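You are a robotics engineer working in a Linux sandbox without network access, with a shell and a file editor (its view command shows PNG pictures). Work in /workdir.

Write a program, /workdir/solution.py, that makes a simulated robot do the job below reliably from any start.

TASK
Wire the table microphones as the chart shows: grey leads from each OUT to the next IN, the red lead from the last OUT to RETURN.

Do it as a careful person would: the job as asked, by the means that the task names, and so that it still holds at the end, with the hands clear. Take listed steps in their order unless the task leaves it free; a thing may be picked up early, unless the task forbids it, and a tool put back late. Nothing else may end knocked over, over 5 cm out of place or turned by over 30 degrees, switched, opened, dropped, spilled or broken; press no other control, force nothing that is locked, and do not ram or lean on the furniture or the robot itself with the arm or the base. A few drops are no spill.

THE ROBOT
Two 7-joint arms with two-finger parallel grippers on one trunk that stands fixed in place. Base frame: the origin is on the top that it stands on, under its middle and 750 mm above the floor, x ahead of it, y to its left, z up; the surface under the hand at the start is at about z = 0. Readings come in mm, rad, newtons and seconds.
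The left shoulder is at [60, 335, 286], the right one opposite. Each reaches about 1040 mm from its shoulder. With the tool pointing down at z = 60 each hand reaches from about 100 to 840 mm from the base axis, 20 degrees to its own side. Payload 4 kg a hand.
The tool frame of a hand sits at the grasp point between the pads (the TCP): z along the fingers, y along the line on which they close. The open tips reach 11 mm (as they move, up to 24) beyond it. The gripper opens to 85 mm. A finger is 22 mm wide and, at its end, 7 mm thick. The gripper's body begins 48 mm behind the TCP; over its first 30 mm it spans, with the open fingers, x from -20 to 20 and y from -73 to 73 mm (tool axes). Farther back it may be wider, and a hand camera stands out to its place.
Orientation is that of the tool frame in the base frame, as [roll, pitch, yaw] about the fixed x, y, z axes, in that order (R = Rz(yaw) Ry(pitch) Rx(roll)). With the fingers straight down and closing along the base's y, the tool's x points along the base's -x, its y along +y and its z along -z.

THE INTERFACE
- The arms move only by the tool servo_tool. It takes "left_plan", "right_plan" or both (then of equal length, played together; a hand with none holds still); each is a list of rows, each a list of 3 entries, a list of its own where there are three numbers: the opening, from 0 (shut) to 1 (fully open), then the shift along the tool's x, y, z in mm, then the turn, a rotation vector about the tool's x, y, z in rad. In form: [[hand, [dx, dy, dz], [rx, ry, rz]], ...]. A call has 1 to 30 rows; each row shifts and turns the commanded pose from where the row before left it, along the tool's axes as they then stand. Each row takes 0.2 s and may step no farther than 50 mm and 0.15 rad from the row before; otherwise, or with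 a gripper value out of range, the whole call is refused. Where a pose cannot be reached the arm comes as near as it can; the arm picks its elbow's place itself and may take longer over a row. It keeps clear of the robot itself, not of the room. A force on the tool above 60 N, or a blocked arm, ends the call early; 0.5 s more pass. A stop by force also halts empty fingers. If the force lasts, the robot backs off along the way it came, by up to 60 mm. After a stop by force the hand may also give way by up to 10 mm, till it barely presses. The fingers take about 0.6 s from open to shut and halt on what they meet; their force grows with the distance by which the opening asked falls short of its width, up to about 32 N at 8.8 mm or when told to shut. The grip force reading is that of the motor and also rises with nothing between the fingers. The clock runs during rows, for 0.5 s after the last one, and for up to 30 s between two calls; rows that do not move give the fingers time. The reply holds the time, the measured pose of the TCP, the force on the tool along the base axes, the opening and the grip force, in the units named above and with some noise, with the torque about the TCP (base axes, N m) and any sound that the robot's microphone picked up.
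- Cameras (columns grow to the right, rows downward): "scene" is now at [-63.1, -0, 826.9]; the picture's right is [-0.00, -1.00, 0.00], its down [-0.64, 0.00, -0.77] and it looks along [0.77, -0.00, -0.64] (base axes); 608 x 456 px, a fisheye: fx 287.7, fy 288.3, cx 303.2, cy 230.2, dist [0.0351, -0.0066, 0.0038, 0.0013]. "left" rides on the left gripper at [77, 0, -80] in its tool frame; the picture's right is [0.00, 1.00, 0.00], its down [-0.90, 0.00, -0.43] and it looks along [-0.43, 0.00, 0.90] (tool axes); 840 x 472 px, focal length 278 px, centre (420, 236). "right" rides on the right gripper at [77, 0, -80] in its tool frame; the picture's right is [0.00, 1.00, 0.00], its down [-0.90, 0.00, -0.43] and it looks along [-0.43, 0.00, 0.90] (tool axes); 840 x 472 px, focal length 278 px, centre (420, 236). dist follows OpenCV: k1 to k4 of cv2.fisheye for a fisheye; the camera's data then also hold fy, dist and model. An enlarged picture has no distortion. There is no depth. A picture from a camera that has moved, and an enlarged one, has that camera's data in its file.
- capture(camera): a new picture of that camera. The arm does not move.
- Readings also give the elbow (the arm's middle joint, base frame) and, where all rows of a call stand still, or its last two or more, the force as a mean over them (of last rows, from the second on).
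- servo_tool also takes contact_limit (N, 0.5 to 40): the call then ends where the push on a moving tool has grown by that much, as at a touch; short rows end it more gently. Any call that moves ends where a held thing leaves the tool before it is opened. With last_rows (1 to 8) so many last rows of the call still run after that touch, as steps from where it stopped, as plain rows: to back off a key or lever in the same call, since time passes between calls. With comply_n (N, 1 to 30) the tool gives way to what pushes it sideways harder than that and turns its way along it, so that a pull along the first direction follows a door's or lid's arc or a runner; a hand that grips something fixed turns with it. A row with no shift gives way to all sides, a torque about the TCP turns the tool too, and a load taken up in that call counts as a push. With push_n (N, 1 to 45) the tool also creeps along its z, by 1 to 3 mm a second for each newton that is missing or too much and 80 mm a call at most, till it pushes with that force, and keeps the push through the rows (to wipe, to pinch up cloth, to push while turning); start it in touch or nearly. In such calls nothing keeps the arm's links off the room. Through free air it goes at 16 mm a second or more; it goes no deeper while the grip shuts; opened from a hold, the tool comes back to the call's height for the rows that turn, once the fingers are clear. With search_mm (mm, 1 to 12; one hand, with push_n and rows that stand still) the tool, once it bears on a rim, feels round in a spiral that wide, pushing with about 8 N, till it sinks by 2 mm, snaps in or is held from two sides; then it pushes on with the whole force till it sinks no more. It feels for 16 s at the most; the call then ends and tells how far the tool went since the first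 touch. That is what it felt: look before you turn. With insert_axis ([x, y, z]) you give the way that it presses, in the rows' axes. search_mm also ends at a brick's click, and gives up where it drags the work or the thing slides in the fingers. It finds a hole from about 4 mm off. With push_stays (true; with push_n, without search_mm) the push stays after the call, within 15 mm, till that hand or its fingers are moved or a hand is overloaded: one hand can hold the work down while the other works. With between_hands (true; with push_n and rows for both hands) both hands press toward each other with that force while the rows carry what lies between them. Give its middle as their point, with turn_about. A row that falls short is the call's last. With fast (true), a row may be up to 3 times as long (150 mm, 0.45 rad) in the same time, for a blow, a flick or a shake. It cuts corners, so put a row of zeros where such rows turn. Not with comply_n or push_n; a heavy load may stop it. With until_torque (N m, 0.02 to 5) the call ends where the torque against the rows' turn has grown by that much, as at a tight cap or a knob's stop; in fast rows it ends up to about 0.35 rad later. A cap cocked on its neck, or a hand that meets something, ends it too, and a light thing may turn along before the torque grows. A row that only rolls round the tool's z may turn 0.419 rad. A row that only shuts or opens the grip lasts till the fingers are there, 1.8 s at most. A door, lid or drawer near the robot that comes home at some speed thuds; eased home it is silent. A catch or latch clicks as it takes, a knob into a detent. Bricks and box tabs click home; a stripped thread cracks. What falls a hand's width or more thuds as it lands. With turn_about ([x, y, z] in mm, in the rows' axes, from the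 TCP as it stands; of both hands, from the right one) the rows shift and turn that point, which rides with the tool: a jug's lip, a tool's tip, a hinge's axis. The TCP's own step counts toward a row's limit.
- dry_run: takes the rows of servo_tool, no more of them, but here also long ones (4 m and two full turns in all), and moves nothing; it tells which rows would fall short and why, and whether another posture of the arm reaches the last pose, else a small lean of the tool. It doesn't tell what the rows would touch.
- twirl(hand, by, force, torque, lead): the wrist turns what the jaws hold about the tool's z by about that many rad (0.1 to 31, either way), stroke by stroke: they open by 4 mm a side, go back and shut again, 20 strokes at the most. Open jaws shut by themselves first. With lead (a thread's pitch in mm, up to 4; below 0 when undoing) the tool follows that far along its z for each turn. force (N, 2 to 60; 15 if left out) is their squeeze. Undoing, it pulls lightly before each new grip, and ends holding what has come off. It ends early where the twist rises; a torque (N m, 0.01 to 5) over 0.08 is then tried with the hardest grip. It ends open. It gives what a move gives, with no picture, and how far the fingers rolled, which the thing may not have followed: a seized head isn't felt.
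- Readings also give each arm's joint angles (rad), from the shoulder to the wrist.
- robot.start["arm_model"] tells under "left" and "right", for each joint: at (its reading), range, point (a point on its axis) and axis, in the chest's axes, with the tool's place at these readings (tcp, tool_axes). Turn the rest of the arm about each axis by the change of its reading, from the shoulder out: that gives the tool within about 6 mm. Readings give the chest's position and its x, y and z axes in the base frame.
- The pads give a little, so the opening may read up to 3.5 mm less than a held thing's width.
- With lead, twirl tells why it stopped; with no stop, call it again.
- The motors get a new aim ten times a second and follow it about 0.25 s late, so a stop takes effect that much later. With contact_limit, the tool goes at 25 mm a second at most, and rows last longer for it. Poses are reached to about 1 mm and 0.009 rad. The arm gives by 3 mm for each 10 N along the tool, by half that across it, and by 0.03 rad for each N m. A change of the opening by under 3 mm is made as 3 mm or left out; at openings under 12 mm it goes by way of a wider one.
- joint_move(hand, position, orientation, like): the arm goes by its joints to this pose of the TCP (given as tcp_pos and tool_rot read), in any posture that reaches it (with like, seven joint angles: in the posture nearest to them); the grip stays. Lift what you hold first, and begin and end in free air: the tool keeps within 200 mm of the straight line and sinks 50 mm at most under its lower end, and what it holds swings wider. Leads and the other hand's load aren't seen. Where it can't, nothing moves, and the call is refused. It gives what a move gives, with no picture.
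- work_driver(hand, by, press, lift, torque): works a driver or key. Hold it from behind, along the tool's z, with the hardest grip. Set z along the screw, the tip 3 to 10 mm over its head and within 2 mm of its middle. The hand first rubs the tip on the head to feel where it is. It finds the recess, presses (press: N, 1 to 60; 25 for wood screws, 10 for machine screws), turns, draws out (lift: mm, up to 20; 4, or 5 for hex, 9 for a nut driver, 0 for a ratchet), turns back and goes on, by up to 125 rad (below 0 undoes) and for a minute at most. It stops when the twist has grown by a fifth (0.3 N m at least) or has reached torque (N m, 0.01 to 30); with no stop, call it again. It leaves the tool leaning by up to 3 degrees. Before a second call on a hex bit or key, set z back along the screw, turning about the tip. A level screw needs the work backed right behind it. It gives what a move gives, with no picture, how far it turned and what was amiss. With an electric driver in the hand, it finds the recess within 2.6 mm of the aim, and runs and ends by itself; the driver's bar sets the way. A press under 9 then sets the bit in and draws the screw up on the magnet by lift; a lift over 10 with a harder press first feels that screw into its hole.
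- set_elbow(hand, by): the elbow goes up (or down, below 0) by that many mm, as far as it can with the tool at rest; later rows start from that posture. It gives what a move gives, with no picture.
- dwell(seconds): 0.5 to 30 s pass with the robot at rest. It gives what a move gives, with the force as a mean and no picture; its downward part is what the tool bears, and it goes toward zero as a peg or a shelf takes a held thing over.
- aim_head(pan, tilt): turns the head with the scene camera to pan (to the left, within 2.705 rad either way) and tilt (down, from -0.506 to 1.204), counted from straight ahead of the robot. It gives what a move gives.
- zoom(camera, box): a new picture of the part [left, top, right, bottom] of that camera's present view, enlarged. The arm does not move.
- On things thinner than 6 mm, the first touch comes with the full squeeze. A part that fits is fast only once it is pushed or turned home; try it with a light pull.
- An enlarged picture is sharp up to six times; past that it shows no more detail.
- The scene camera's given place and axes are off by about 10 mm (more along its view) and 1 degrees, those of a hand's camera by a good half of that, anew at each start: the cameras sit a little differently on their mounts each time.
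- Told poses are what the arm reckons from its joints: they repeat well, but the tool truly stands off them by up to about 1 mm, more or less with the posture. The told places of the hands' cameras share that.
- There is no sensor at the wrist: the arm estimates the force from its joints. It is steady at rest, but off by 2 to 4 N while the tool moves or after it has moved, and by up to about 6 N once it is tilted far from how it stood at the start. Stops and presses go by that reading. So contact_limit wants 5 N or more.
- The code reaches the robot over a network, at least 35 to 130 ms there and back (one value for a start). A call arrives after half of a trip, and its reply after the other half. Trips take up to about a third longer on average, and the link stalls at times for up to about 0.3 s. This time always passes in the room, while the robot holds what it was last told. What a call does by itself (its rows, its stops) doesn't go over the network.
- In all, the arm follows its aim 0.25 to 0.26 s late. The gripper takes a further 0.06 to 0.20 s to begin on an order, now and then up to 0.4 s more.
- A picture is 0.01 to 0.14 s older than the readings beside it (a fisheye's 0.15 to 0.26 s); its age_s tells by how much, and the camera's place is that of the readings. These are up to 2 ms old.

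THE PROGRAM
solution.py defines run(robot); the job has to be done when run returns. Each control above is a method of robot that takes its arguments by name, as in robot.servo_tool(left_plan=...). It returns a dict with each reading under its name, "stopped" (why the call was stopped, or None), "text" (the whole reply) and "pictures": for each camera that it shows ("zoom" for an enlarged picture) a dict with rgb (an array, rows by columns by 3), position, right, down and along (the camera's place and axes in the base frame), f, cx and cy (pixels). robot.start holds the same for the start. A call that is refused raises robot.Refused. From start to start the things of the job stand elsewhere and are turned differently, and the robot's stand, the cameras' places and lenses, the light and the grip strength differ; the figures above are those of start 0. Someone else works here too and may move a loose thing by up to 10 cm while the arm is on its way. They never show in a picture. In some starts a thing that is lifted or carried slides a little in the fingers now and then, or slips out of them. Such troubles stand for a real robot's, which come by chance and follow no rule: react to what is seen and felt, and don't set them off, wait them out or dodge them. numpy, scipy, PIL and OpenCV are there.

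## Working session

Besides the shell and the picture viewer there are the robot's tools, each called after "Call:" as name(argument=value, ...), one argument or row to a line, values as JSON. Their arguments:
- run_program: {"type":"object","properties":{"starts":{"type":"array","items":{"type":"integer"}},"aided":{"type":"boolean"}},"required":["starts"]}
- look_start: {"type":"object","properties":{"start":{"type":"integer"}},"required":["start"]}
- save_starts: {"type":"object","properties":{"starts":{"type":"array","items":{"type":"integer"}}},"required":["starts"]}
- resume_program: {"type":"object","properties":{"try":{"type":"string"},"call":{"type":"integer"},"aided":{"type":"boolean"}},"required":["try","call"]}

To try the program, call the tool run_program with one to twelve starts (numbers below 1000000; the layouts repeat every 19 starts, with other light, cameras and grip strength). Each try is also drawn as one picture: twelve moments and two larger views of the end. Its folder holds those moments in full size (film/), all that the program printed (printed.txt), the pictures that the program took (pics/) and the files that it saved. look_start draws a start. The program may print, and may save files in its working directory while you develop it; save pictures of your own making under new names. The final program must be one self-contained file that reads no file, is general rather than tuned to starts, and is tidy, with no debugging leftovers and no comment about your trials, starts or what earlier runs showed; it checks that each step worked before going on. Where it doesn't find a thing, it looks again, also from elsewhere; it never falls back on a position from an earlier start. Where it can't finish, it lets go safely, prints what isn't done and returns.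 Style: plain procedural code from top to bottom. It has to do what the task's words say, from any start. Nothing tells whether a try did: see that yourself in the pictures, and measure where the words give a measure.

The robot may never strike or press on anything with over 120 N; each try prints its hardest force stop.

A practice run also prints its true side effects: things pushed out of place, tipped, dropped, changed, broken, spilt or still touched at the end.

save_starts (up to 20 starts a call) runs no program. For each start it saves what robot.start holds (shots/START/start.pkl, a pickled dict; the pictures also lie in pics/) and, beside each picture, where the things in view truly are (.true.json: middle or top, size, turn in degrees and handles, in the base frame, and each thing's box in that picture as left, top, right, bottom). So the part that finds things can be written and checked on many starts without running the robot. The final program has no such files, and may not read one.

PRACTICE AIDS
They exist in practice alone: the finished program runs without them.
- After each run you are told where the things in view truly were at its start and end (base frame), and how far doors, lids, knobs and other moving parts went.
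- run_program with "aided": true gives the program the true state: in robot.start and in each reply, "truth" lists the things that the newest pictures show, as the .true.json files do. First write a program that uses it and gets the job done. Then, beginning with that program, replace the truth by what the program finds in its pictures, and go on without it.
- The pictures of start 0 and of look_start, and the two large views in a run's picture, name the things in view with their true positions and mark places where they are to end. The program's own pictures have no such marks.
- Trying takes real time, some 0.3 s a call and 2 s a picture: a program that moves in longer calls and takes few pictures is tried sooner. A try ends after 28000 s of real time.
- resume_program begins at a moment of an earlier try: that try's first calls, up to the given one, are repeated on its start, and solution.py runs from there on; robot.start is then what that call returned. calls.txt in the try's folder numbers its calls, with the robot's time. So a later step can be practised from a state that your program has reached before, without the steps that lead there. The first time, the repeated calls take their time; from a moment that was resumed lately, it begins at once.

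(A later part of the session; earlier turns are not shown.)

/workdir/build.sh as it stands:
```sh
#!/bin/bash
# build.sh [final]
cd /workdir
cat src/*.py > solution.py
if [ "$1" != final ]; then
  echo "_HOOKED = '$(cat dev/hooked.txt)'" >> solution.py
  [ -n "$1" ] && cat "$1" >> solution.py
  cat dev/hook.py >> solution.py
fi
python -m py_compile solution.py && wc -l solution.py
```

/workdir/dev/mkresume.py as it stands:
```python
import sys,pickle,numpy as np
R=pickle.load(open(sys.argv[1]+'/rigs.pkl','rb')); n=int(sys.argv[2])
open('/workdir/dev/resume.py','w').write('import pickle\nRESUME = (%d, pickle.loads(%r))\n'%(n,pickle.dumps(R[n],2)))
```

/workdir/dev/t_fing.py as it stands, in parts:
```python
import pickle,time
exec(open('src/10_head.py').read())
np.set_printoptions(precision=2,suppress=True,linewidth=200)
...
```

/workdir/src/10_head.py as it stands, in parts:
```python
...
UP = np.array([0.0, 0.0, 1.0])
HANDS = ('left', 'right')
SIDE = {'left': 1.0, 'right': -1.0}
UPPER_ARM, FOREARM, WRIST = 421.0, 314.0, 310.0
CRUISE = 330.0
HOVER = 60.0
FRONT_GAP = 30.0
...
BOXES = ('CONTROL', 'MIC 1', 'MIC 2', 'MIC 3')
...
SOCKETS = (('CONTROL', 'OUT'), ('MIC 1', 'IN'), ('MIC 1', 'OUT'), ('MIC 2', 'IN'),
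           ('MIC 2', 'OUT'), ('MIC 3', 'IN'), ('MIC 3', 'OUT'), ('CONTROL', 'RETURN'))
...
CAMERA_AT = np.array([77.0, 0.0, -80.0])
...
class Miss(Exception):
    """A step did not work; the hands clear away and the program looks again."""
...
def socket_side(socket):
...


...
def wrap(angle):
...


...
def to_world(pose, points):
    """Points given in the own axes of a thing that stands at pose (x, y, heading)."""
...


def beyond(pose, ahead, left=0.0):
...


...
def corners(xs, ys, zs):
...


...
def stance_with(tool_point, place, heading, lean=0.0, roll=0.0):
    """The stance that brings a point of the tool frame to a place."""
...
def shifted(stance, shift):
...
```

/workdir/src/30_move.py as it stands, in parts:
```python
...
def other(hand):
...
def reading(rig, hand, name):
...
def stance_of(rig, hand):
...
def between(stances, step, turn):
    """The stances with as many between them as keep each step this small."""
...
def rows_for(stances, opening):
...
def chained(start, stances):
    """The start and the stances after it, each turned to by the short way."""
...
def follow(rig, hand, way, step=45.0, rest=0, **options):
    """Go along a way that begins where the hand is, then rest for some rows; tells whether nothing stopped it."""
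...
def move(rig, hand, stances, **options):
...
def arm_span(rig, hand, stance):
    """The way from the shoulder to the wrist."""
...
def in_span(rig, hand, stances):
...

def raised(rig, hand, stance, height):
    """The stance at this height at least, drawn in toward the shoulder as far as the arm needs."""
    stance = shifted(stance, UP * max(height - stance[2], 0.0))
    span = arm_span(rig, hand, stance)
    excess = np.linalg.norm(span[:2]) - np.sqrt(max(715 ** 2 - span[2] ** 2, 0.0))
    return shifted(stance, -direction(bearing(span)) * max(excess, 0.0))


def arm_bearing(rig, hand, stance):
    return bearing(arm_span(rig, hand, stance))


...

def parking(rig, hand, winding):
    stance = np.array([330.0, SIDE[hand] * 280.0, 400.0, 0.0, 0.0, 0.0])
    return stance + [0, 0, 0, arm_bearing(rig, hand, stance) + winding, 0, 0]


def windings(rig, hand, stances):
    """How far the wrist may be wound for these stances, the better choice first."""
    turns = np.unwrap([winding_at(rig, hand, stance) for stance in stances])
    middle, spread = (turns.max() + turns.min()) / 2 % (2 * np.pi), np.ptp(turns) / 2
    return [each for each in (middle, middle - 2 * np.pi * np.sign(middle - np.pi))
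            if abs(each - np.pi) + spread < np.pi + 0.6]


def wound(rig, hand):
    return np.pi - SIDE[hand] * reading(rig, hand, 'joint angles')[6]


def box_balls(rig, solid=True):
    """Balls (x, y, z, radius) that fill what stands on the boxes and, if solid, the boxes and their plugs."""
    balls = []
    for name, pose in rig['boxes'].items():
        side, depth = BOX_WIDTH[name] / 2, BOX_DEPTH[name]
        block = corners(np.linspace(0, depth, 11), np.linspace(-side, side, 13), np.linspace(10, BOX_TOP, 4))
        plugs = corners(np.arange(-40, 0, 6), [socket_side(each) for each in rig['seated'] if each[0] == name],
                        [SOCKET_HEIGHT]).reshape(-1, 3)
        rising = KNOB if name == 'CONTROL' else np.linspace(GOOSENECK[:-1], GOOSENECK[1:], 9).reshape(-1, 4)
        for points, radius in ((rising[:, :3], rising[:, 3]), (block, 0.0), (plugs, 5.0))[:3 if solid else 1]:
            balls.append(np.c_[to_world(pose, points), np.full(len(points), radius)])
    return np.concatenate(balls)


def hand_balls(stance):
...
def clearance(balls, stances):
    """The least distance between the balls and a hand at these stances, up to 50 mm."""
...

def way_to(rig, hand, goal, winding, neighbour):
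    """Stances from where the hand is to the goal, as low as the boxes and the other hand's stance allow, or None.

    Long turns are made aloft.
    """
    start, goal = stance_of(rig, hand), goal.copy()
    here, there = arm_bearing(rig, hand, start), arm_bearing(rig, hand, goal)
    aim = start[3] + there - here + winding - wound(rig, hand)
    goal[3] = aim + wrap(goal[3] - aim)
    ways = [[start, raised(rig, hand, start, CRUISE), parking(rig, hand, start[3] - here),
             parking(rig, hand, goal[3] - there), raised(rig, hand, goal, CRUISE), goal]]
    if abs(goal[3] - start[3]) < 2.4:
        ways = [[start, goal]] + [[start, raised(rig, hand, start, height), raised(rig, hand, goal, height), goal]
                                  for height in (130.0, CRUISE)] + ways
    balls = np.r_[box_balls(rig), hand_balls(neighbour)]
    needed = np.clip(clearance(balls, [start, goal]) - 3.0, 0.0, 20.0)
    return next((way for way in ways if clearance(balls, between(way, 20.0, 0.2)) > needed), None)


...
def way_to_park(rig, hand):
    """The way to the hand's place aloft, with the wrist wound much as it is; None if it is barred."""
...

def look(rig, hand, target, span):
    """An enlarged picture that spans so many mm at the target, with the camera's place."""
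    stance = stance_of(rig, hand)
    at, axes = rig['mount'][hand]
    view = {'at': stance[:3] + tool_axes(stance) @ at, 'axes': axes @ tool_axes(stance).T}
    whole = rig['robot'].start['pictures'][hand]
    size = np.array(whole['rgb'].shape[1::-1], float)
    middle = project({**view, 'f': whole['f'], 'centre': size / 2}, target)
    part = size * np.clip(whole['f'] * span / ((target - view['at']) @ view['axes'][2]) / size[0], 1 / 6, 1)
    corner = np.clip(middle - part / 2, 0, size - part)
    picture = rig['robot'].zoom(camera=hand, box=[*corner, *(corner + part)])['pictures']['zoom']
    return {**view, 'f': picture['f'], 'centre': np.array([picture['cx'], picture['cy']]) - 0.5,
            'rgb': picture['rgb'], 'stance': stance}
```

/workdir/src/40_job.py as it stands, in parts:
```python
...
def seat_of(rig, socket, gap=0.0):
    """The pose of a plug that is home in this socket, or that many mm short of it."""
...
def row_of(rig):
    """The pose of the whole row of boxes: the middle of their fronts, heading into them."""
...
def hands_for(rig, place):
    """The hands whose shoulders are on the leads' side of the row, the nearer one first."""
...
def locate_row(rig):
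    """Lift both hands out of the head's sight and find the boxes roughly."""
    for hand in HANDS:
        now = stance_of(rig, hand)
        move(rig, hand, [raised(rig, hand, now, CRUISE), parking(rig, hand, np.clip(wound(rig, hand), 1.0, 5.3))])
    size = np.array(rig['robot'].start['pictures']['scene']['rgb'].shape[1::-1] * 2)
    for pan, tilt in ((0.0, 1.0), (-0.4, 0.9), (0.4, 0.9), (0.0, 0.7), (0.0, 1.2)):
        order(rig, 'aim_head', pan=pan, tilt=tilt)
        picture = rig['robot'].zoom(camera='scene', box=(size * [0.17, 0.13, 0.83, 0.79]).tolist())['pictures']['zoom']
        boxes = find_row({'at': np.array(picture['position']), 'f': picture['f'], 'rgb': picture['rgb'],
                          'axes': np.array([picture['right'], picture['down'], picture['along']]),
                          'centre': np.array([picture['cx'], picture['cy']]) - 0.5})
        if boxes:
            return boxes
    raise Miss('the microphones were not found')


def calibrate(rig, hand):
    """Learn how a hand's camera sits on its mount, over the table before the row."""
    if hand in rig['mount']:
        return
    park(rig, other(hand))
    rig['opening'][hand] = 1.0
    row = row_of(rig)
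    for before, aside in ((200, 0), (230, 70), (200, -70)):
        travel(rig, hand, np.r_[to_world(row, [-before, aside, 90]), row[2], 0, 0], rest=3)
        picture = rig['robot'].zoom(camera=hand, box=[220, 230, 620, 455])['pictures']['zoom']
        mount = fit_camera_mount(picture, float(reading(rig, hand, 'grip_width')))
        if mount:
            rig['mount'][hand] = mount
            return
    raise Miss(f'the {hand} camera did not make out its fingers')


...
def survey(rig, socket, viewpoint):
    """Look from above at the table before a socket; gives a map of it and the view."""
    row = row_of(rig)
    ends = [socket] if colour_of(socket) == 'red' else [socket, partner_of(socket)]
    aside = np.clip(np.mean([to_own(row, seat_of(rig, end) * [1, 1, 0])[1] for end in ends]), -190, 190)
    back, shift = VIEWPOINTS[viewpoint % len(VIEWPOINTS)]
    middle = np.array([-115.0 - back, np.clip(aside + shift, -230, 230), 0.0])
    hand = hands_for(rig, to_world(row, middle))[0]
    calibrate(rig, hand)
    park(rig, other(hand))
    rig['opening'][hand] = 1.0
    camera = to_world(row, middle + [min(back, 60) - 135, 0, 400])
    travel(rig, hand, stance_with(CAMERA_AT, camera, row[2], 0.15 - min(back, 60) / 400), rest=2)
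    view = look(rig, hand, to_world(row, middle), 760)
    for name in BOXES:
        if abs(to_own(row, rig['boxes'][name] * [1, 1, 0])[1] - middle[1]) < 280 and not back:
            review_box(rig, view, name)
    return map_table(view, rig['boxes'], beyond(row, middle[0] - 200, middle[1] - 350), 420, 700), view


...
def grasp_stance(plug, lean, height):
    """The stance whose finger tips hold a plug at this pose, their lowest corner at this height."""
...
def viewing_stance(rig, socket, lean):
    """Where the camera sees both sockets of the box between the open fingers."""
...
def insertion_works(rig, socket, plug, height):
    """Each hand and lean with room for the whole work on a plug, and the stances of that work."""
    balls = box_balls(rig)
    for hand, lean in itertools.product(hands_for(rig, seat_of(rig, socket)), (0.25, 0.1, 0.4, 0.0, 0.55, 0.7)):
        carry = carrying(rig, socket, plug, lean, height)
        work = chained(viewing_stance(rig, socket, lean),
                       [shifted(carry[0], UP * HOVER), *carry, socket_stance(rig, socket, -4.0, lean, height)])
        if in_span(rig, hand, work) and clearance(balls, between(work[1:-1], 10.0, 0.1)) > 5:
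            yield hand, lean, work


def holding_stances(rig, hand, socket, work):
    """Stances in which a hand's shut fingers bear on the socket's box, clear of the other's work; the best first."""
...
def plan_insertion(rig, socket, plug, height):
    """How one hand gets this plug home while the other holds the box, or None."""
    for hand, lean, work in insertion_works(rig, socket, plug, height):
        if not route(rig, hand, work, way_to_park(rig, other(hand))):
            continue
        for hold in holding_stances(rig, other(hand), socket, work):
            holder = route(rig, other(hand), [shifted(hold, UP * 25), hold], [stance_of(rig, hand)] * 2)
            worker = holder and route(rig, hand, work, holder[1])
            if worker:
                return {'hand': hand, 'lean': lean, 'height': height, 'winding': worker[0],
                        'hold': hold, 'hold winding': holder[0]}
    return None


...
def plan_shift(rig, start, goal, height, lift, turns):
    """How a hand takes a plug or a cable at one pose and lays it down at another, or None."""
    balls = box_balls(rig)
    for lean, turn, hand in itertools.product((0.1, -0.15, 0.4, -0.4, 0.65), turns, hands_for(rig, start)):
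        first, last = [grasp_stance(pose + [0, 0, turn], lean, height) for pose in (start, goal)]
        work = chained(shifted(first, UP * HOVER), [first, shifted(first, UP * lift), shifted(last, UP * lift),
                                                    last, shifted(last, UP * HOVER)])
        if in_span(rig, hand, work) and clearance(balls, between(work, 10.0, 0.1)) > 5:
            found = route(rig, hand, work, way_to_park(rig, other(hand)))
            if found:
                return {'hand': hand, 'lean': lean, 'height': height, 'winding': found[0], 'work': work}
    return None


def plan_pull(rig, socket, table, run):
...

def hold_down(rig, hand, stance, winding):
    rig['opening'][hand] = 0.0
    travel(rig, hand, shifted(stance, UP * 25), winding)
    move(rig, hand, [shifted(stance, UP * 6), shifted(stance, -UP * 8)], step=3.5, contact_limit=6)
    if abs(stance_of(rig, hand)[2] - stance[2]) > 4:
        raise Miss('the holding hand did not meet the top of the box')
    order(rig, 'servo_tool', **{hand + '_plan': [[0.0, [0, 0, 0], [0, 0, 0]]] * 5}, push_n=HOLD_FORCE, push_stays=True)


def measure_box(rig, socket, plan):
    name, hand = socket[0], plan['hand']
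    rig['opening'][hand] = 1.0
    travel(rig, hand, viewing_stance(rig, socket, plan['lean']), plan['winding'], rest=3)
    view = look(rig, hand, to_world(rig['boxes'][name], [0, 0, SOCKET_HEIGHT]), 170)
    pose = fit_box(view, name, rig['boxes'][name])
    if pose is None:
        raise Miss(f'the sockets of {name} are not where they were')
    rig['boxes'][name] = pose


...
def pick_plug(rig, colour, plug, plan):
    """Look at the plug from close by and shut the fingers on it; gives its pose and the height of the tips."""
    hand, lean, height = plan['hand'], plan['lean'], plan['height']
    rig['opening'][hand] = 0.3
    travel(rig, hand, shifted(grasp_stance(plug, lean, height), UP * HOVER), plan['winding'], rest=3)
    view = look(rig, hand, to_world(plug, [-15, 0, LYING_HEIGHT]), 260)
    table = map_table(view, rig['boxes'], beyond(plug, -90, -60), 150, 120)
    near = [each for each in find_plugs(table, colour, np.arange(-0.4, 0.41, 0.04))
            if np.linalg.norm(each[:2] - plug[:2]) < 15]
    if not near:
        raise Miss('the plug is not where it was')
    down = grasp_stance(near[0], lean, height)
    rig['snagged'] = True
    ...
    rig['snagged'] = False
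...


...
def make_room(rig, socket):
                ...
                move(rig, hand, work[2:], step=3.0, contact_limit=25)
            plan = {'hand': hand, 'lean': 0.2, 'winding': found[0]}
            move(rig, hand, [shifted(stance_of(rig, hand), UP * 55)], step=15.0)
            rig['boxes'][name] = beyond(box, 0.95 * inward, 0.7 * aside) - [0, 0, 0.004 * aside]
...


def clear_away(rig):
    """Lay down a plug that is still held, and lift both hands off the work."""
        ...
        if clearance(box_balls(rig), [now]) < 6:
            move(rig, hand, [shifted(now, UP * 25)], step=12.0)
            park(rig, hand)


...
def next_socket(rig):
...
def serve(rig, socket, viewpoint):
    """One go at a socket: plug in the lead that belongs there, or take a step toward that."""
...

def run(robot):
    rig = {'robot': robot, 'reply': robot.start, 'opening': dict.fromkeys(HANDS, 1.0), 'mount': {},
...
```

View /workdir/runs/020_start0/film.png

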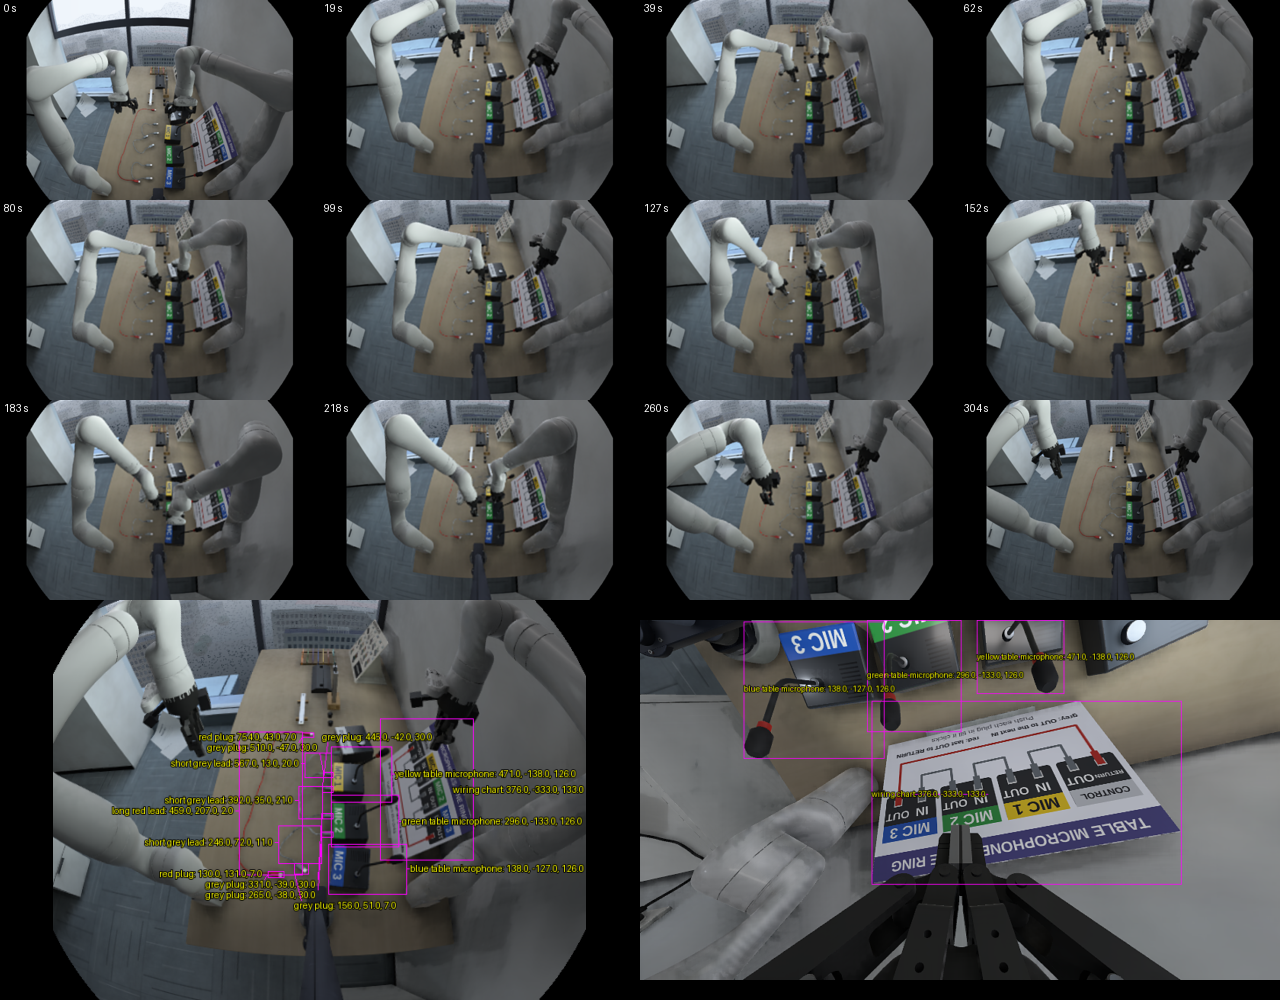

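```bash
cd /workdir && python - <<'EOF'
import re
p='src/30_move.py'; s=open(p).read()
a=s.index('def raised('); b=s.index('def arm_bearing(')
s=s[:a]+'''def cramp(rig, hand, stance):
    """By how much the wrist is too near: for the arm to fold, or for the elbow not to swing back into the room."""
    span = arm_span(rig, hand, stance)
    return max(245 - np.linalg.norm(span), FOREARM - np.linalg.norm(span - UP * UPPER_ARM), 0.0)


'''+s[b:]
a=s.index('def parking('); b=s.index('def windings(')
s=s[:a]+s[b:]
a=s.index('def wound('); b=s.index('def box_balls(')
s=s[:a]+'''def wound(rig, hand):
    return np.pi - SIDE[hand] * reading(rig, hand, 'joint angles')[6]


def parking(rig, hand):
    """The hand's place aloft, with the wrist wound much as it is."""
    stance = np.array([430.0, SIDE[hand] * 260.0, 380.0, 0.0, 0.0, 0.0])
    stance[3] = arm_bearing(rig, hand, stance) + np.clip(wound(rig, hand), 1.0, 2 * np.pi - 1.0)
    return stance


'''+s[b:]
a=s.index('def way_to('); b=s.index('def look(')
s=s[:a]+'''def ways_to(rig, hand, goal, winding, neighbour):
    """Ways from where the hand is to the goal, clear of the boxes and of the other hand; the shortest first."""
    start, goal = stance_of(rig, hand), goal.copy()
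    aim = start[3] + arm_bearing(rig, hand, goal) - arm_bearing(rig, hand, start) + winding - wound(rig, hand)
    goal[3] = aim + wrap(goal[3] - aim)
    ways = [[start, goal]]
    for end, shift in itertools.product((start, goal), corners(SIDESTEPS, SIDESTEPS, (20, 110, 230))):
        via = shifted(end, shift)
        via[3] += arm_bearing(rig, hand, via) - arm_bearing(rig, hand, end)
        if via[0] > 150 and via[2] < 450 and abs(via[1]) < max(abs(end[1]), 280) and in_span(rig, hand, [via]):
            ways.append([start, via, goal])
    balls = np.r_[box_balls(rig), hand_balls(neighbour)]
    ends = [(end, clearance(balls, [end])) for end in (start, goal)]
    tightest = max(cramp(rig, hand, start), cramp(rig, hand, goal)) + 5

    def is_free(stance):
        needed = min(33.0, *(room + 0.1 * np.linalg.norm((stance - end)[:3]) for end, room in ends)) - 3.0
        return cramp(rig, hand, stance) < tightest and clearance(balls, [stance]) > needed

    ways.sort(key=lambda way: np.linalg.norm(np.diff(way, axis=0)[:, :3], axis=1).sum())
    return (way for way in ways if all(is_free(stance) for stance in between(way, 20.0, 0.2)))


def reachable(rig, *legs):
    """Whether the arms can go these ways (hand, stances from where it is), one after the other."""
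    plans = {hand: [] for hand, _ in legs}
    for hand, way in legs:
        rows = rows_for(between(way, 700.0, 1.7), 0.3 if hand == legs[-1][0] else 0.0)
        for each, plan in plans.items():
            plan += rows if each == hand else [[0.0, [0, 0, 0], [0, 0, 0]]] * len(rows)
    try:
        return 'every row is in reach' in rig['robot'].dry_run(**{hand + '_plan': plans[hand] for hand in plans})
    except rig['robot'].Refused:
        return False


def route(rig, hand, work, before=None):
    """A way to the first of these stances from which the hand gets through them all, or None.

    The other hand stands still, or goes the way given as before.
    """
    legs = [(other(hand), before)] if before else []
    neighbour = before[-1] if before else stance_of(rig, other(hand))
    for winding in windings(rig, hand, work) if in_span(rig, hand, work) else ():
        for way in itertools.islice(ways_to(rig, hand, work[0], winding, neighbour), 3):
            if reachable(rig, *legs, (hand, [*way[:-1], *chained(way[-1], work[1:])])):
                return way
    return None


def travel(rig, hand, way, opening, rest=0):
    rig['opening'][hand] = opening
    if way is None or not follow(rig, hand, way, rest=rest):
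        raise Miss(f'the {hand} hand did not get through')


def park(rig, hand):
    """Take a hand to its place aloft, and the other before it if that is in the way."""
    if np.linalg.norm((parking(rig, hand) - stance_of(rig, hand))[:3]) > 20:
        way = route(rig, hand, [parking(rig, hand)])
        if way is None:
            travel(rig, other(hand), route(rig, other(hand), [parking(rig, other(hand))]), 0.3)
            way = route(rig, hand, [parking(rig, hand)])
        travel(rig, hand, way, rig['opening'][hand])


'''+s[b:]
open(p,'w').write(s)

p='src/10_head.py'; s=open(p).read()
s=s.replace("CRUISE = 330.0\n","SIDESTEPS = (-200, -110, -45, 0, 45, 110, 200)\n")
open(p,'w').write(s)

p='src/40_job.py'; s=open(p).read()
def rep(a,b):
    global s
    assert s.count(a)==1,(s.count(a),a)
    s=s.replace(a,b)
rep('''        now = stance_of(rig, hand)
        move(rig, hand, [raised(rig, hand, now, CRUISE), parking(rig, hand, np.clip(wound(rig, hand), 1.0, 5.3))])
''','''        now, aloft = stance_of(rig, hand), parking(rig, hand)
        move(rig, hand, [shifted(now, UP * max(aloft[2] - now[2], 0.0)), aloft])
''')
rep('''    rig['opening'][hand] = 1.0
    row = row_of(rig)
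    for before, aside in ((200, 0), (230, 70), (200, -70)):
        travel(rig, hand, np.r_[to_world(row, [-before, aside, 90]), row[2], 0, 0], rest=3)
''','''    row = row_of(rig)
    for before, aside in ((200, 0), (230, 70), (200, -70)):
        travel(rig, hand, route(rig, hand, [np.r_[to_world(row, [-before, aside, 90]), row[2], 0, 0]]), 1.0, rest=3)
''')
rep('''    hand = hands_for(rig, to_world(row, middle))[0]
    calibrate(rig, hand)
    park(rig, other(hand))
    rig['opening'][hand] = 1.0
    camera = to_world(row, middle + [min(back, 60) - 135, 0, 400])
    travel(rig, hand, stance_with(CAMERA_AT, camera, row[2], 0.15 - min(back, 60) / 400), rest=2)
    view = look(rig, hand, to_world(row, middle), 760)
''','''    hand, *spare = hands_for(rig, to_world(row, middle))
    for each in (*spare, hand):
        calibrate(rig, each)
    park(rig, other(hand))
    camera = to_world(row, middle + [min(back, 60) - 135, 0, 400])
    stance = stance_with(CAMERA_AT, camera, row[2], 0.15 - min(back, 60) / 400)
    travel(rig, hand, route(rig, hand, [stance]), 1.0, rest=2)
    view = look(rig, hand, to_world(row, middle), 760)
    if spare:
        park(rig, hand)
''')
rep('''    balls = box_balls(rig)
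    for hand, lean in itertools.product(hands_for(rig, seat_of(rig, socket)), (0.25, 0.1, 0.4, 0.0, 0.55, 0.7)):
''','''    balls = box_balls(rig)
    hands = hands_for(rig, beyond(rig['boxes'][socket[0]], 0, 8 * socket_side(socket)))
    for hand, lean in itertools.product(hands, (0.25, 0.1, 0.4, 0.0, 0.55, 0.7)):
''')
rep('''        if not route(rig, hand, work, way_to_park(rig, other(hand))):
            continue
        for hold in holding_stances(rig, other(hand), socket, work):
            holder = route(rig, other(hand), [shifted(hold, UP * 25), hold], [stance_of(rig, hand)] * 2)
            worker = holder and route(rig, hand, work, holder[1])
            if worker:
                return {'hand': hand, 'lean': lean, 'height': height, 'winding': worker[0],
                        'hold': hold, 'hold winding': holder[0]}
''','''        for hold in holding_stances(rig, other(hand), socket, work) if route(rig, hand, work) else ():
            hold_way = route(rig, other(hand), [shifted(hold, UP * 25), hold])
            way = hold_way and route(rig, hand, work, hold_way)
            if way:
                return {'hand': hand, 'lean': lean, 'height': height, 'way': way, 'hold': hold, 'hold way': hold_way}
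''')
rep('''            found = route(rig, hand, work, way_to_park(rig, other(hand)))
            if found:
                return {'hand': hand, 'lean': lean, 'height': height, 'winding': found[0], 'work': work}
''','''            way = route(rig, hand, work)
            if way:
                return {'hand': hand, 'lean': lean, 'height': height, 'way': way, 'work': work}
''')
rep('''def hold_down(rig, hand, stance, winding):
    rig['opening'][hand] = 0.0
    travel(rig, hand, shifted(stance, UP * 25), winding)
''','''def hold_down(rig, hand, stance):
''')
rep('''def measure_box(rig, socket, plan):
    name, hand = socket[0], plan['hand']
    rig['opening'][hand] = 1.0
    travel(rig, hand, viewing_stance(rig, socket, plan['lean']), plan['winding'], rest=3)
''','''def measure_box(rig, hand, name):
''')
rep('''    rig['opening'][hand] = 0.3
    travel(rig, hand, shifted(grasp_stance(plug, lean, height), UP * HOVER), plan['winding'], rest=3)
''','''    hover = shifted(grasp_stance(plug, lean, height), UP * HOVER)
    travel(rig, hand, chained(stance_of(rig, hand), [hover]), 0.3, rest=3)
''')
rep('''    calibrate(rig, hand)
    hold_down(rig, other(hand), plan['hold'], plan['hold winding'])
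    measure_box(rig, socket, plan)
''','''    travel(rig, other(hand), plan['hold way'], 0.0)
    hold_down(rig, other(hand), plan['hold'])
    travel(rig, hand, plan['way'], 1.0, rest=3)
    measure_box(rig, hand, socket[0])
''')
rep('''    calibrate(rig, hand)
    park(rig, other(hand))
    pick_plug(''','''    travel(rig, hand, plan['way'], 0.3)
    pick_plug(''')
rep('''    park(rig, other(hand))
    rig['opening'][hand] = 0.25
    travel(rig, hand, work[0], plan['winding'])
''','''    travel(rig, hand, plan['way'], 0.25)
''')
rep('''        found = route(rig, hand, work, way_to_park(rig, other(hand)))
        if found:
            park(rig, other(hand))
            rig['opening'][hand] = 0.0
            travel(rig, hand, work[0], found[0])
''','''        way = route(rig, hand, work)
        if way:
            travel(rig, hand, way, 0.0)
''')
rep('''            plan = {'hand': hand, 'lean': 0.2, 'winding': found[0]}
''','')
rep('''            measure_box(rig, socket, plan)
            return
''','''            travel(rig, hand, chained(stance_of(rig, hand), [viewing_stance(rig, socket, 0.2)]), 1.0, rest=3)
            return measure_box(rig, hand, name)
''')
rep('''            move(rig, hand, [shifted(now, UP * 25)], step=12.0)
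            park(rig, hand)
''','''            move(rig, hand, [shifted(now, UP * 32)], step=12.0)
''')
open(p,'w').write(s)
EOF
sed -i 's/ hold_down / hold_down route /' dev/hooked.txt; cat dev/hooked.txt; grep -n "winding'\]\|way_to\b\|way_to(\|raised\|CRUISE" src/*.py; ./build.sh
```

```text
serve choose_plug plan_insertion resting_place plan_shift plan_pull hold_down route measure_box pick_plug push_home shift_plug pull_cable make_room clear_away is_covered find_plugs fit_box is_seated
1249 solution.py
```

```bash
cd /workdir && sed -i 's/\\|> clear_away"/\\|> clear_away\\|^ *[<>] route"/' dev/sl.sh && cat dev/sl.sh && python dev/mkresume.py runs/020_start0 138 && ./build.sh dev/resume.py
```

```text
#!/bin/bash
# short log
grep -v "^ *#.*dry.*every row\|^ *> fit_box\|^ *< fit_box \[\|^ *> find_plugs\|^ *> is_\|is_covered False\|is_seated True\|^ *look\|> choose_plug\|> clear_away\|^ *[<>] route" $1/log.txt | cut -c1-${2:-170}
1251 solution.py
```

Call:
resume_program(
  try="020_start0",
  call=138,
)

```text
start 0: the program ran to its end; ended at 402 s after 112 calls; force stops 0; side effects: none; picture: runs/021_start0/film.png
truly, at the start (base frame, mm): short grey lead middle [541.0, 98.0, 3.0]; grey plug middle [591.0, 24.0, 7.0], turned -176.0 degrees; grey plug middle [501.0, 18.0, 7.0], turned -176.0 degrees; short grey lead middle [387.0, 139.0, 3.0]; grey plug middle [466.0, 96.0, 7.0], turned -149.0 degrees; grey plug middle [389.0, 49.0, 7.0], turned -149.0 degrees; short grey lead middle [200.0, 137.0, 3.0]; grey plug middle [243.0, 61.0, 7.0], turned -178.0 degrees; grey plug middle [153.0, 58.0, 7.0], turned -178.0 degrees; long red lead middle [459.0, 207.0, 2.0]; red plug middle [754.0, 43.0, 7.0], turned 172.0 degrees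; red plug middle [130.0, 131.0, 7.0], turned 172.0 degrees; green table microphone middle [296.0, -133.0, 126.0], turned 179.0 degrees; yellow table microphone middle [467.0, -134.0, 126.0], turned 172.0 degrees; wiring chart middle [376.0, -333.0, 133.0], turned 179.0 degrees; blue table microphone middle [138.0, -127.0, 126.0], turned 173.0 degrees
truly, at the end (base frame, mm): short grey lead middle [568.0, 13.0, 20.0]; grey plug middle [620.0, -81.0, 30.0], turned -170.0 degrees; grey plug middle [510.0, -47.0, 30.0], turned 176.0 degrees; short grey lead middle [392.0, 35.0, 21.0]; grey plug middle [445.0, -42.0, 30.0], turned 175.0 degrees; grey plug middle [331.0, -39.0, 30.0], turned 178.0 degrees; short grey lead middle [234.0, 39.0, 20.0]; grey plug middle [265.0, -38.0, 30.0], turned 179.0 degrees; grey plug middle [182.0, -37.0, 30.0], turned 173.0 degrees; long red lead middle [428.0, 109.0, 7.0]; red plug middle [699.0, -68.0, 30.0], turned -171.0 degrees; red plug middle [117.0, -29.0, 30.0], turned 173.0 degrees; wiring chart middle [376.0, -333.0, 133.0], turned 179.0 degrees; yellow table microphone middle [471.0, -138.0, 126.0], turned 176.0 degrees; green table microphone middle [296.0, -133.0, 126.0], turned 179.0 degrees; control unit middle [672.0, -150.0, 39.0], turned -170.0 degrees
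not done: []
real 174 cpu 16
```

```bash
cd /workdir && dev/sl.sh runs/021_start0 150; ./build.sh
```

```text
STATE at call 141
> serve (MIC 3,IN) 0
  #143 R 3 [429.9 -259.6 379.9] F [0 -1 -1] w [0] el [119 -304 702] q7 0.267  
  #145 L 8 [233.9 113.3 332.5] F [-1 1 -1] w [85.3] el [3 358 702] q7 -2.15  
    < find_plugs ([155.1 47.05 4.12])
  < choose_plug ([155.1 47.05 4.12],[168.9 66.78 6.92 171.2 68.67 6.97 ..])
  > plan_insertion (MIC 3,IN) [155.1 47.05 4.12] 1.8
  < plan_insertion {}
  #150 R 18 [190.7 -147.2 114.7] F [-0 1 -1] w [0] el [110 -275 700] q7 1.27  
  > hold_down right [191.5 -146.8 89.3 5.37 0 0]
    #151 R 10 contact_limit=6 [191.7 -146 89.8] F [0 -0 2] w [0] el [133 -246 692] q7 1.26 stopped in row 10 (right hand): LIMIT 
    #152 R 5 push_n=24 push_stays=True [191.7 -146 89.7] F [-1 -3 23] w [0] el [133 -246 692] q7 1.26  
  #153 L 10 [155.8 15.6 80.2] F [-1 2 -3] w [85.3] el [168 206 673] q7 -2.7  
  > measure_box left MIC 3
  > pick_plug grey [155.1 47.05 4.12]
    #155 L 7 [162.4 56.6 87] F [-0 2 -1] w [25.6] el [226 263 667] q7 -2.25  
    < find_plugs ([154.3 47.6 4.04])
    #157 L 2 [160.4 56.9 43.9] F [-0 1 -1] w [25.6] el [256 212 639] q7 -2.22  
    #158 L 5 contact_limit=8 [162.3 56.8 27.2] F [0 1 -2] w [25.6] el [260 190 629] q7 -2.21  
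    #159 L 2 [162.5 56.8 27.4] F [0 1 -2] w [25.6] el [259 190 629] q7 -2.21  
    #160 L 2 [161.2 57 27.3] F [-0 0 -2] w [25.6] el [260 190 629] q7 -2.21  
    #161 L 2 [161.3 57 27.4] F [0 0 -2] w [14.8] el [260 190 629] q7 -2.21  
  < pick_plug ([154.3 47.6 4.04],2.39)
  #162 L 14 [187.8 4.5 50.4] F [0 -0 -0] w [14.8] el [206 176 649] q7 -2.55  
  > push_home left (MIC 3,IN) 0.25 2.39
    #164 L 5 [186 -9.8 51.3] F [-2 0 -0] w [14.8] el [199 168 649] q7 -2.57  
    #165 L 2 [186 -8.7 51.2] F [-2 0 -1] w [14.8] el [200 169 649] q7 -2.57  
    #166 L 22 contact_limit=20 [183.1 -29.3 51] F [1 3 -0] w [14.8] el [192 156 646] q7 -2.58 stopped in row 20 (left hand): LIMIT snap
  < push_home True
  #167 L 2 [183.2 -29.5 50.2] F [1 1 1] w [26.7] el [194 156 645] q7 -2.57  
  #168 L 4 [184.1 -19.3 106.2] F [1 1 1] w [26.7] el [162 213 677] q7 -2.55  
  #169 R 3 [191.5 -146.2 114.5] F [-0 1 -1] w [0] el [112 -275 700] q7 1.26  
STATE at call 169
> serve (MIC 3,OUT) 0
  #171 L 11 [430.3 259.3 381.6] F [-0 2 -3] w [26.7] el [122 320 702] q7 -2.11  
  #173 R 12 [430.3 -263.3 379] F [2 1 -0] w [0] el [120 -310 702] q7 1.33  
  #175 L 8 [216.4 112.7 332.3] F [0 1 -4] w [85.3] el [-3 371 700] q7 -2.22  
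    < find_plugs ([128.2 128.6 4.47])
  < choose_plug ([128.2 128.6 4.47],[133.8 152.9 7.86 133.8 155.9 7.86 ..])
  > plan_insertion (MIC 3,OUT) [128.2 128.6 4.47] 1.8
  < plan_insertion None
  > plan_insertion (MIC 3,OUT) [120.7 0.77 4.59] 1.8
  < plan_insertion {}
  > resting_place (MIC 3,OUT)
    > plan_insertion (MIC 3,OUT) [147.4 37.75 4.59] 1.8
    < plan_insertion {}
  < resting_place [145.6 22.86 4.59]
  > plan_shift [128.2 128.6 4.47] [145.6 22.86 4.59] 1.8 48 (0)
  < plan_shift {}
  > shift_plug (MIC 3,OUT) [128.2 128.6 4.47]
    #184 L 6 [129.8 133.4 85.7] F [-1 2 -0] w [26] el [134 208 682] q7 -3.02  
    > pick_plug red [128.2 128.6 4.47]
      #185 L 4 [129.6 132 86.8] F [-0 2 -0] w [26] el [134 210 682] q7 -3.01  
      < find_plugs ([129.9 127.2 4.59])
      #187 L 2 [131 131.4 44] F [1 -1 -1] w [26] el [128 146 658] q7 -3.06  
      #188 L 5 contact_limit=8 [130.3 130.7 26.3] F [1 1 -2] w [26] el [119 119 645] q7 -2.97  
      #189 L 2 [129.7 131.4 26.3] F [0 1 -1] w [26] el [118 119 645] q7 -2.9  
      #190 L 2 [130 131.2 26.2] F [1 1 -1] w [26] el [118 119 645] q7 -2.9  
      #191 L 2 [130 131.2 26.2] F [1 1 -1] w [14.8] el [118 119 645] q7 -2.9  
    < pick_plug ([129.9 127.2 4.59],1.81)
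    #192 L 17 [146.2 27.2 38.3] F [-1 -0 -2] w [14.8] el [96 96 634] q7 -2.75  
    #193 L 3 contact_limit=6 [146.1 27 26.6] F [-1 1 2] w [14.8] el [102 86 626] q7 -2.74  
  #194 L 2 [146 27.1 26.5] F [-1 1 -0] w [26.7] el [102 86 626] q7 -2.74  
  #195 L 4 [147.6 36.9 81.3] F [-2 2 0] w [26.7] el [91 140 660] q7 -2.73  
STATE at call 195
> serve (MIC 3,OUT) 0
  #197 L 9 [217.6 114.1 331.8] F [0 1 -1] w [85.3] el [37 407 699] q7 -2.39  
    < find_plugs ([146.4 23.23 4.65])
  < choose_plug ([146.4 23.23 4.65],[149.6 48.16 7.99 149.3 51.15 7.94 ..])
  > plan_insertion (MIC 3,OUT) [146.4 23.23 4.65] 1.8
  < plan_insertion {}
  #202 R 13 [181 -127.7 116.9] F [0 0 0] w [0] el [139 -230 687] q7 -0.23  
  > hold_down right [181.6 -127.5 91.02 10.09 0.2 0]
    #203 R 10 contact_limit=6 [182.6 -125.9 91.6] F [0 1 1] w [0] el [157 -207 676] q7 -0.22 stopped in row 10 (right hand): LIMIT 
    #204 R 5 push_n=24 push_stays=True [182.4 -126.1 91.3] F [2 1 23] w [0] el [155 -209 677] q7 -0.223  
  #205 L 10 [155.1 15.9 79.8] F [-0 2 -1] w [85.3] el [137 193 676] q7 -1.96  
  > measure_box left MIC 3
  > pick_plug red [146.4 23.23 4.65]
    #207 L 4 [147.7 34.2 87] F [-1 1 -2] w [25.6] el [125 210 684] q7 -2  
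    < find_plugs ([145.4 22.3 4.57])
    #209 L 2 [146.4 34.2 43.8] F [0 1 -3] w [25.6] el [206 173 648] q7 -1.89  
    #210 L 5 contact_limit=8 [147.2 33 27.6] F [0 1 -1] w [25.6] el [239 161 627] q7 -1.85  
    #211 L 2 [147.4 34 27.6] F [0 0 -1] w [25.6] el [240 162 627] q7 -1.85  
    #212 L 2 [147.4 34 27.5] F [0 0 -1] w [15.3] el [240 162 627] q7 -1.85  
  < pick_plug ([145.4 22.3 4.57],2.49)
  #213 L 11 [122.3 12.7 50.9] F [2 1 -1] w [15.3] el [165 159 656] q7 -1.88  
  > push_home left (MIC 3,OUT) 0.25 2.49
    #215 L 5 [120.5 -0.6 51.2] F [2 -0 -2] w [15.3] el [152 151 655] q7 -1.88  
    #216 L 22 contact_limit=20 [117.4 -21.9 51.2] F [0 3 -1] w [15.3] el [127 138 654] q7 -1.89 stopped in row 22 (left hand): LIMIT snap
  < push_home True
  #217 L 2 [117.4 -21.9 51.2] F [-0 1 -0] w [26.7] el [128 138 654] q7 -1.89  
  #218 L 4 [119.4 -11.8 105.1] F [1 2 -2] w [26.7] el [67 195 684] q7 -2.09  
  #219 R 3 [180.8 -127.8 115.2] F [0 0 -2] w [0] el [141 -230 687] q7 -0.223  
STATE at call 219
> serve (CONTROL,RETURN) 0
  #221 R 13 [429.7 -259.7 379.4] F [0 1 -1] w [0] el [121 -306 702] q7 -0.155  
  #223 L 14 [595 90.7 333.3] F [-2 1 0] w [85.3] el [288 186 609] q7 -1.66  
    < find_plugs ([755.9 41.95 4.65])
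  < choose_plug ([755.9 41.95 4.65],[757.6 68.9 7.79 757.8 71.89 7.79 ..])
  > plan_insertion (CONTROL,RETURN) [755.9 41.95 4.65] 1.8
  < plan_insertion {}
  #228 R 10 [711 -145.4 115.2] F [-0 0 -0] w [0] el [402 -176 478] q7 -1.48  
  > hold_down right [710 -144.5 89.3 8.02 0 0]
    #229 R 10 contact_limit=6 [710.8 -144.1 89.9] F [0 -0 1] w [0] el [405 -173 469] q7 -1.47 stopped in row 10 (right hand): LIMIT 
    #230 R 5 push_n=24 push_stays=True [710.8 -144.1 89.8] F [-10 -3 24] w [0] el [404 -173 470] q7 -1.47  
  #231 L 10 [648.2 -24.6 80.8] F [-0 2 -1] w [85.3] el [354 135 515] q7 -1.64  
  > measure_box left CONTROL
  > pick_plug red [755.9 41.95 4.65]
    #233 L 7 [756.8 56.2 87.3] F [0 1 -1] w [25.2] el [455 226 388] q7 -1.62  
    < find_plugs ([753.7 40.09 4.61])
    #235 L 2 [755.6 54.1 45.5] F [1 0 -2] w [25.2] el [460 225 363] q7 -1.57  
    #236 L 5 contact_limit=8 [755.3 54.6 27.6] F [1 -1 -2] w [25.2] el [461 223 358] q7 -1.55  
    #237 L 2 [755.3 54.5 27.7] F [1 -0 1] w [15.3] el [460 223 362] q7 -1.53  
  < pick_plug ([753.7 40.09 4.61],2.23)
  #238 L 15 [690.5 -23.6 49.3] F [1 0 -1] w [15.3] el [392 142 464] q7 -1.67  
  > push_home left (CONTROL,RETURN) 0.4 2.23
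    #240 L 5 [693.7 -36.7 50.8] F [-1 2 -1] w [15.3] el [393 139 458] q7 -1.71  
    #241 L 2 [693.7 -36.7 51] F [-0 2 -1] w [15.3] el [393 138 459] q7 -1.71  
    #242 L 22 contact_limit=20 [695.5 -51 51.7] F [-1 2 -3] w [15.3] el [393 131 450] q7 -1.76 stopped in row 17 (left hand): LIMIT 
    #243 L 13 contact_limit=27 [697.7 -57.1 51.3] F [-12 17 2] w [15.3] el [396 129 441] q7 -1.8  snap
  < push_home True
  #244 L 2 [698.4 -60.9 50.4] F [-7 12 -0] w [27.6] el [395 128 441] q7 -1.8  
  #245 L 4 [696 -54.5 107.6] F [-2 1 -2] w [26.7] el [384 137 474] q7 -1.82  
  #246 R 3 [710.7 -143 103] F [0 -2 -0] w [0] el [404 -175 473] q7 -1.48  
#248 L 11 [431.7 259 383.5] F [0 1 -2] w [26.7] el [120 284 700] q7 -1.68  
#250 R 10 [430.3 -260.4 379.3] F [2 0 0] w [0] el [118 -290 701] q7 -1.36  
1249 solution.py
```

View /workdir/runs/021_start0/film.png

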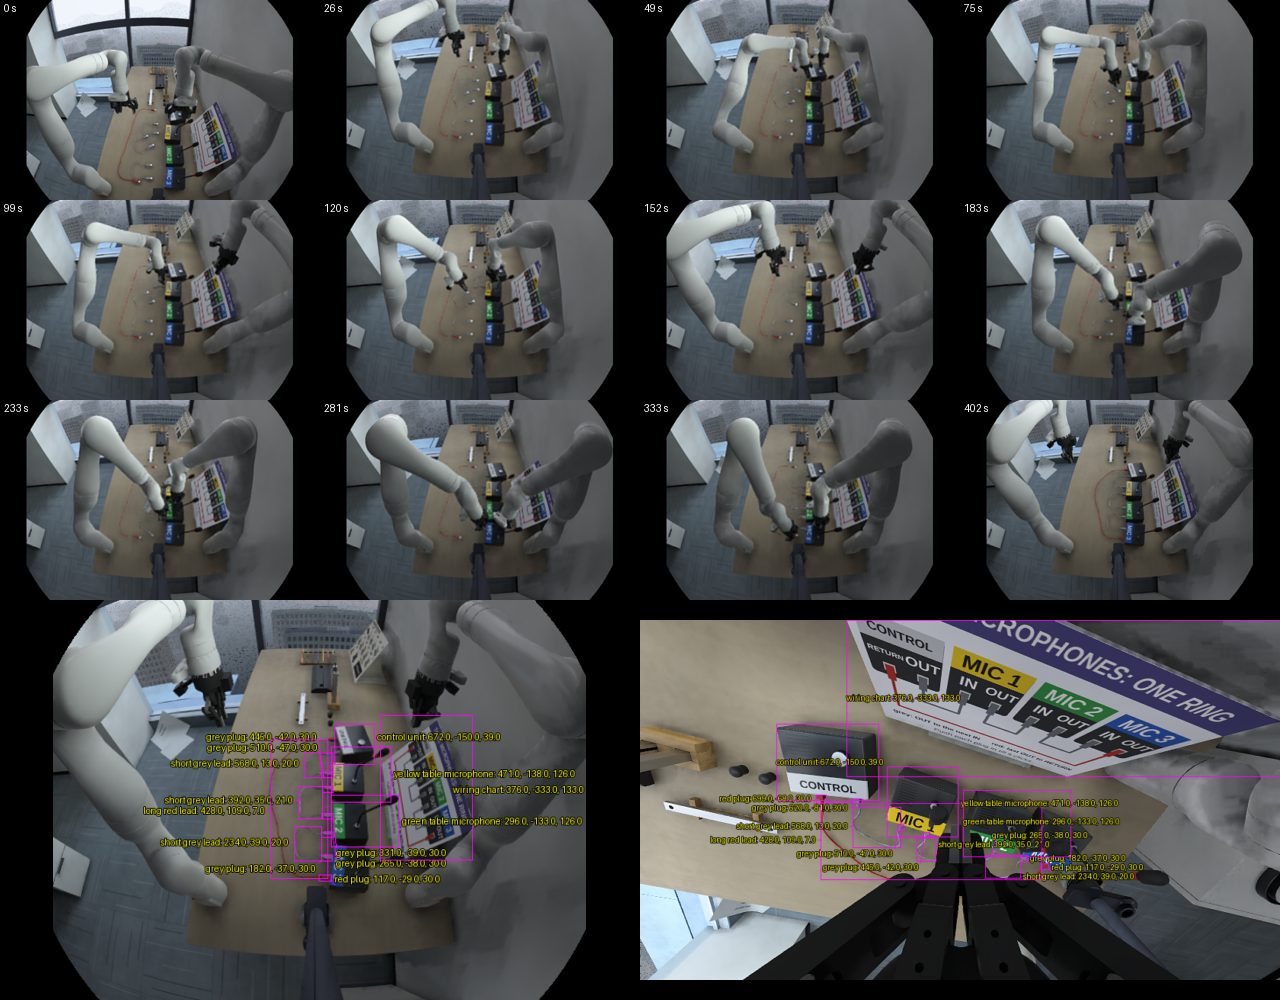

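```bash
cd /workdir && python - <<'EOF'
p='src/40_job.py'; s=open(p).read()
a=s.index('def run(robot):')
s=s[:a]+'''def wire(rig):
    """Serve the sockets in the chart's order, till a last look along the row finds every plug in."""
    goes, misses = dict.fromkeys((*SOCKETS, None), 0), 0
    while goes[next_socket(rig)] < 9:
        socket = next_socket(rig)
        goes[socket] += 1
        try:
            clear_away(rig)
            if socket:
                serve(rig, socket, misses // 2)
            else:
                survey(rig, SOCKETS[0], 0)
                survey(rig, SOCKETS[5], 0)
                if next_socket(rig) is None:
                    return
            misses = 0
        except (Miss, rig['robot'].Refused) as miss:
            print(*(socket or ['Last look']), '-', miss)
            misses += 1


def run(robot):
    rig = {'robot': robot, 'reply': robot.start, 'opening': dict.fromkeys(HANDS, 1.0), 'mount': {}, 'boxes': {},
           'snapped': set(), 'seated': set(), 'lay down': None, 'snagged': False, 'eased': dict.fromkeys(BOXES, 0)}
    try:
        rig['boxes'] = locate_row(rig)
        wire(rig)
        clear_away(rig)
        for hand in HANDS:
            park(rig, hand)
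    except (Miss, robot.Refused) as miss:
        print('Stopped -', miss)
    left = [' '.join(socket) for socket in SOCKETS if socket not in rig['seated']]
    print('Not plugged in: ' + ', '.join(left) if left else 'All eight plugs are in.')
'''
open(p,'w').write(s)
EOF
./build.sh
```

```text
1263 solution.py
```

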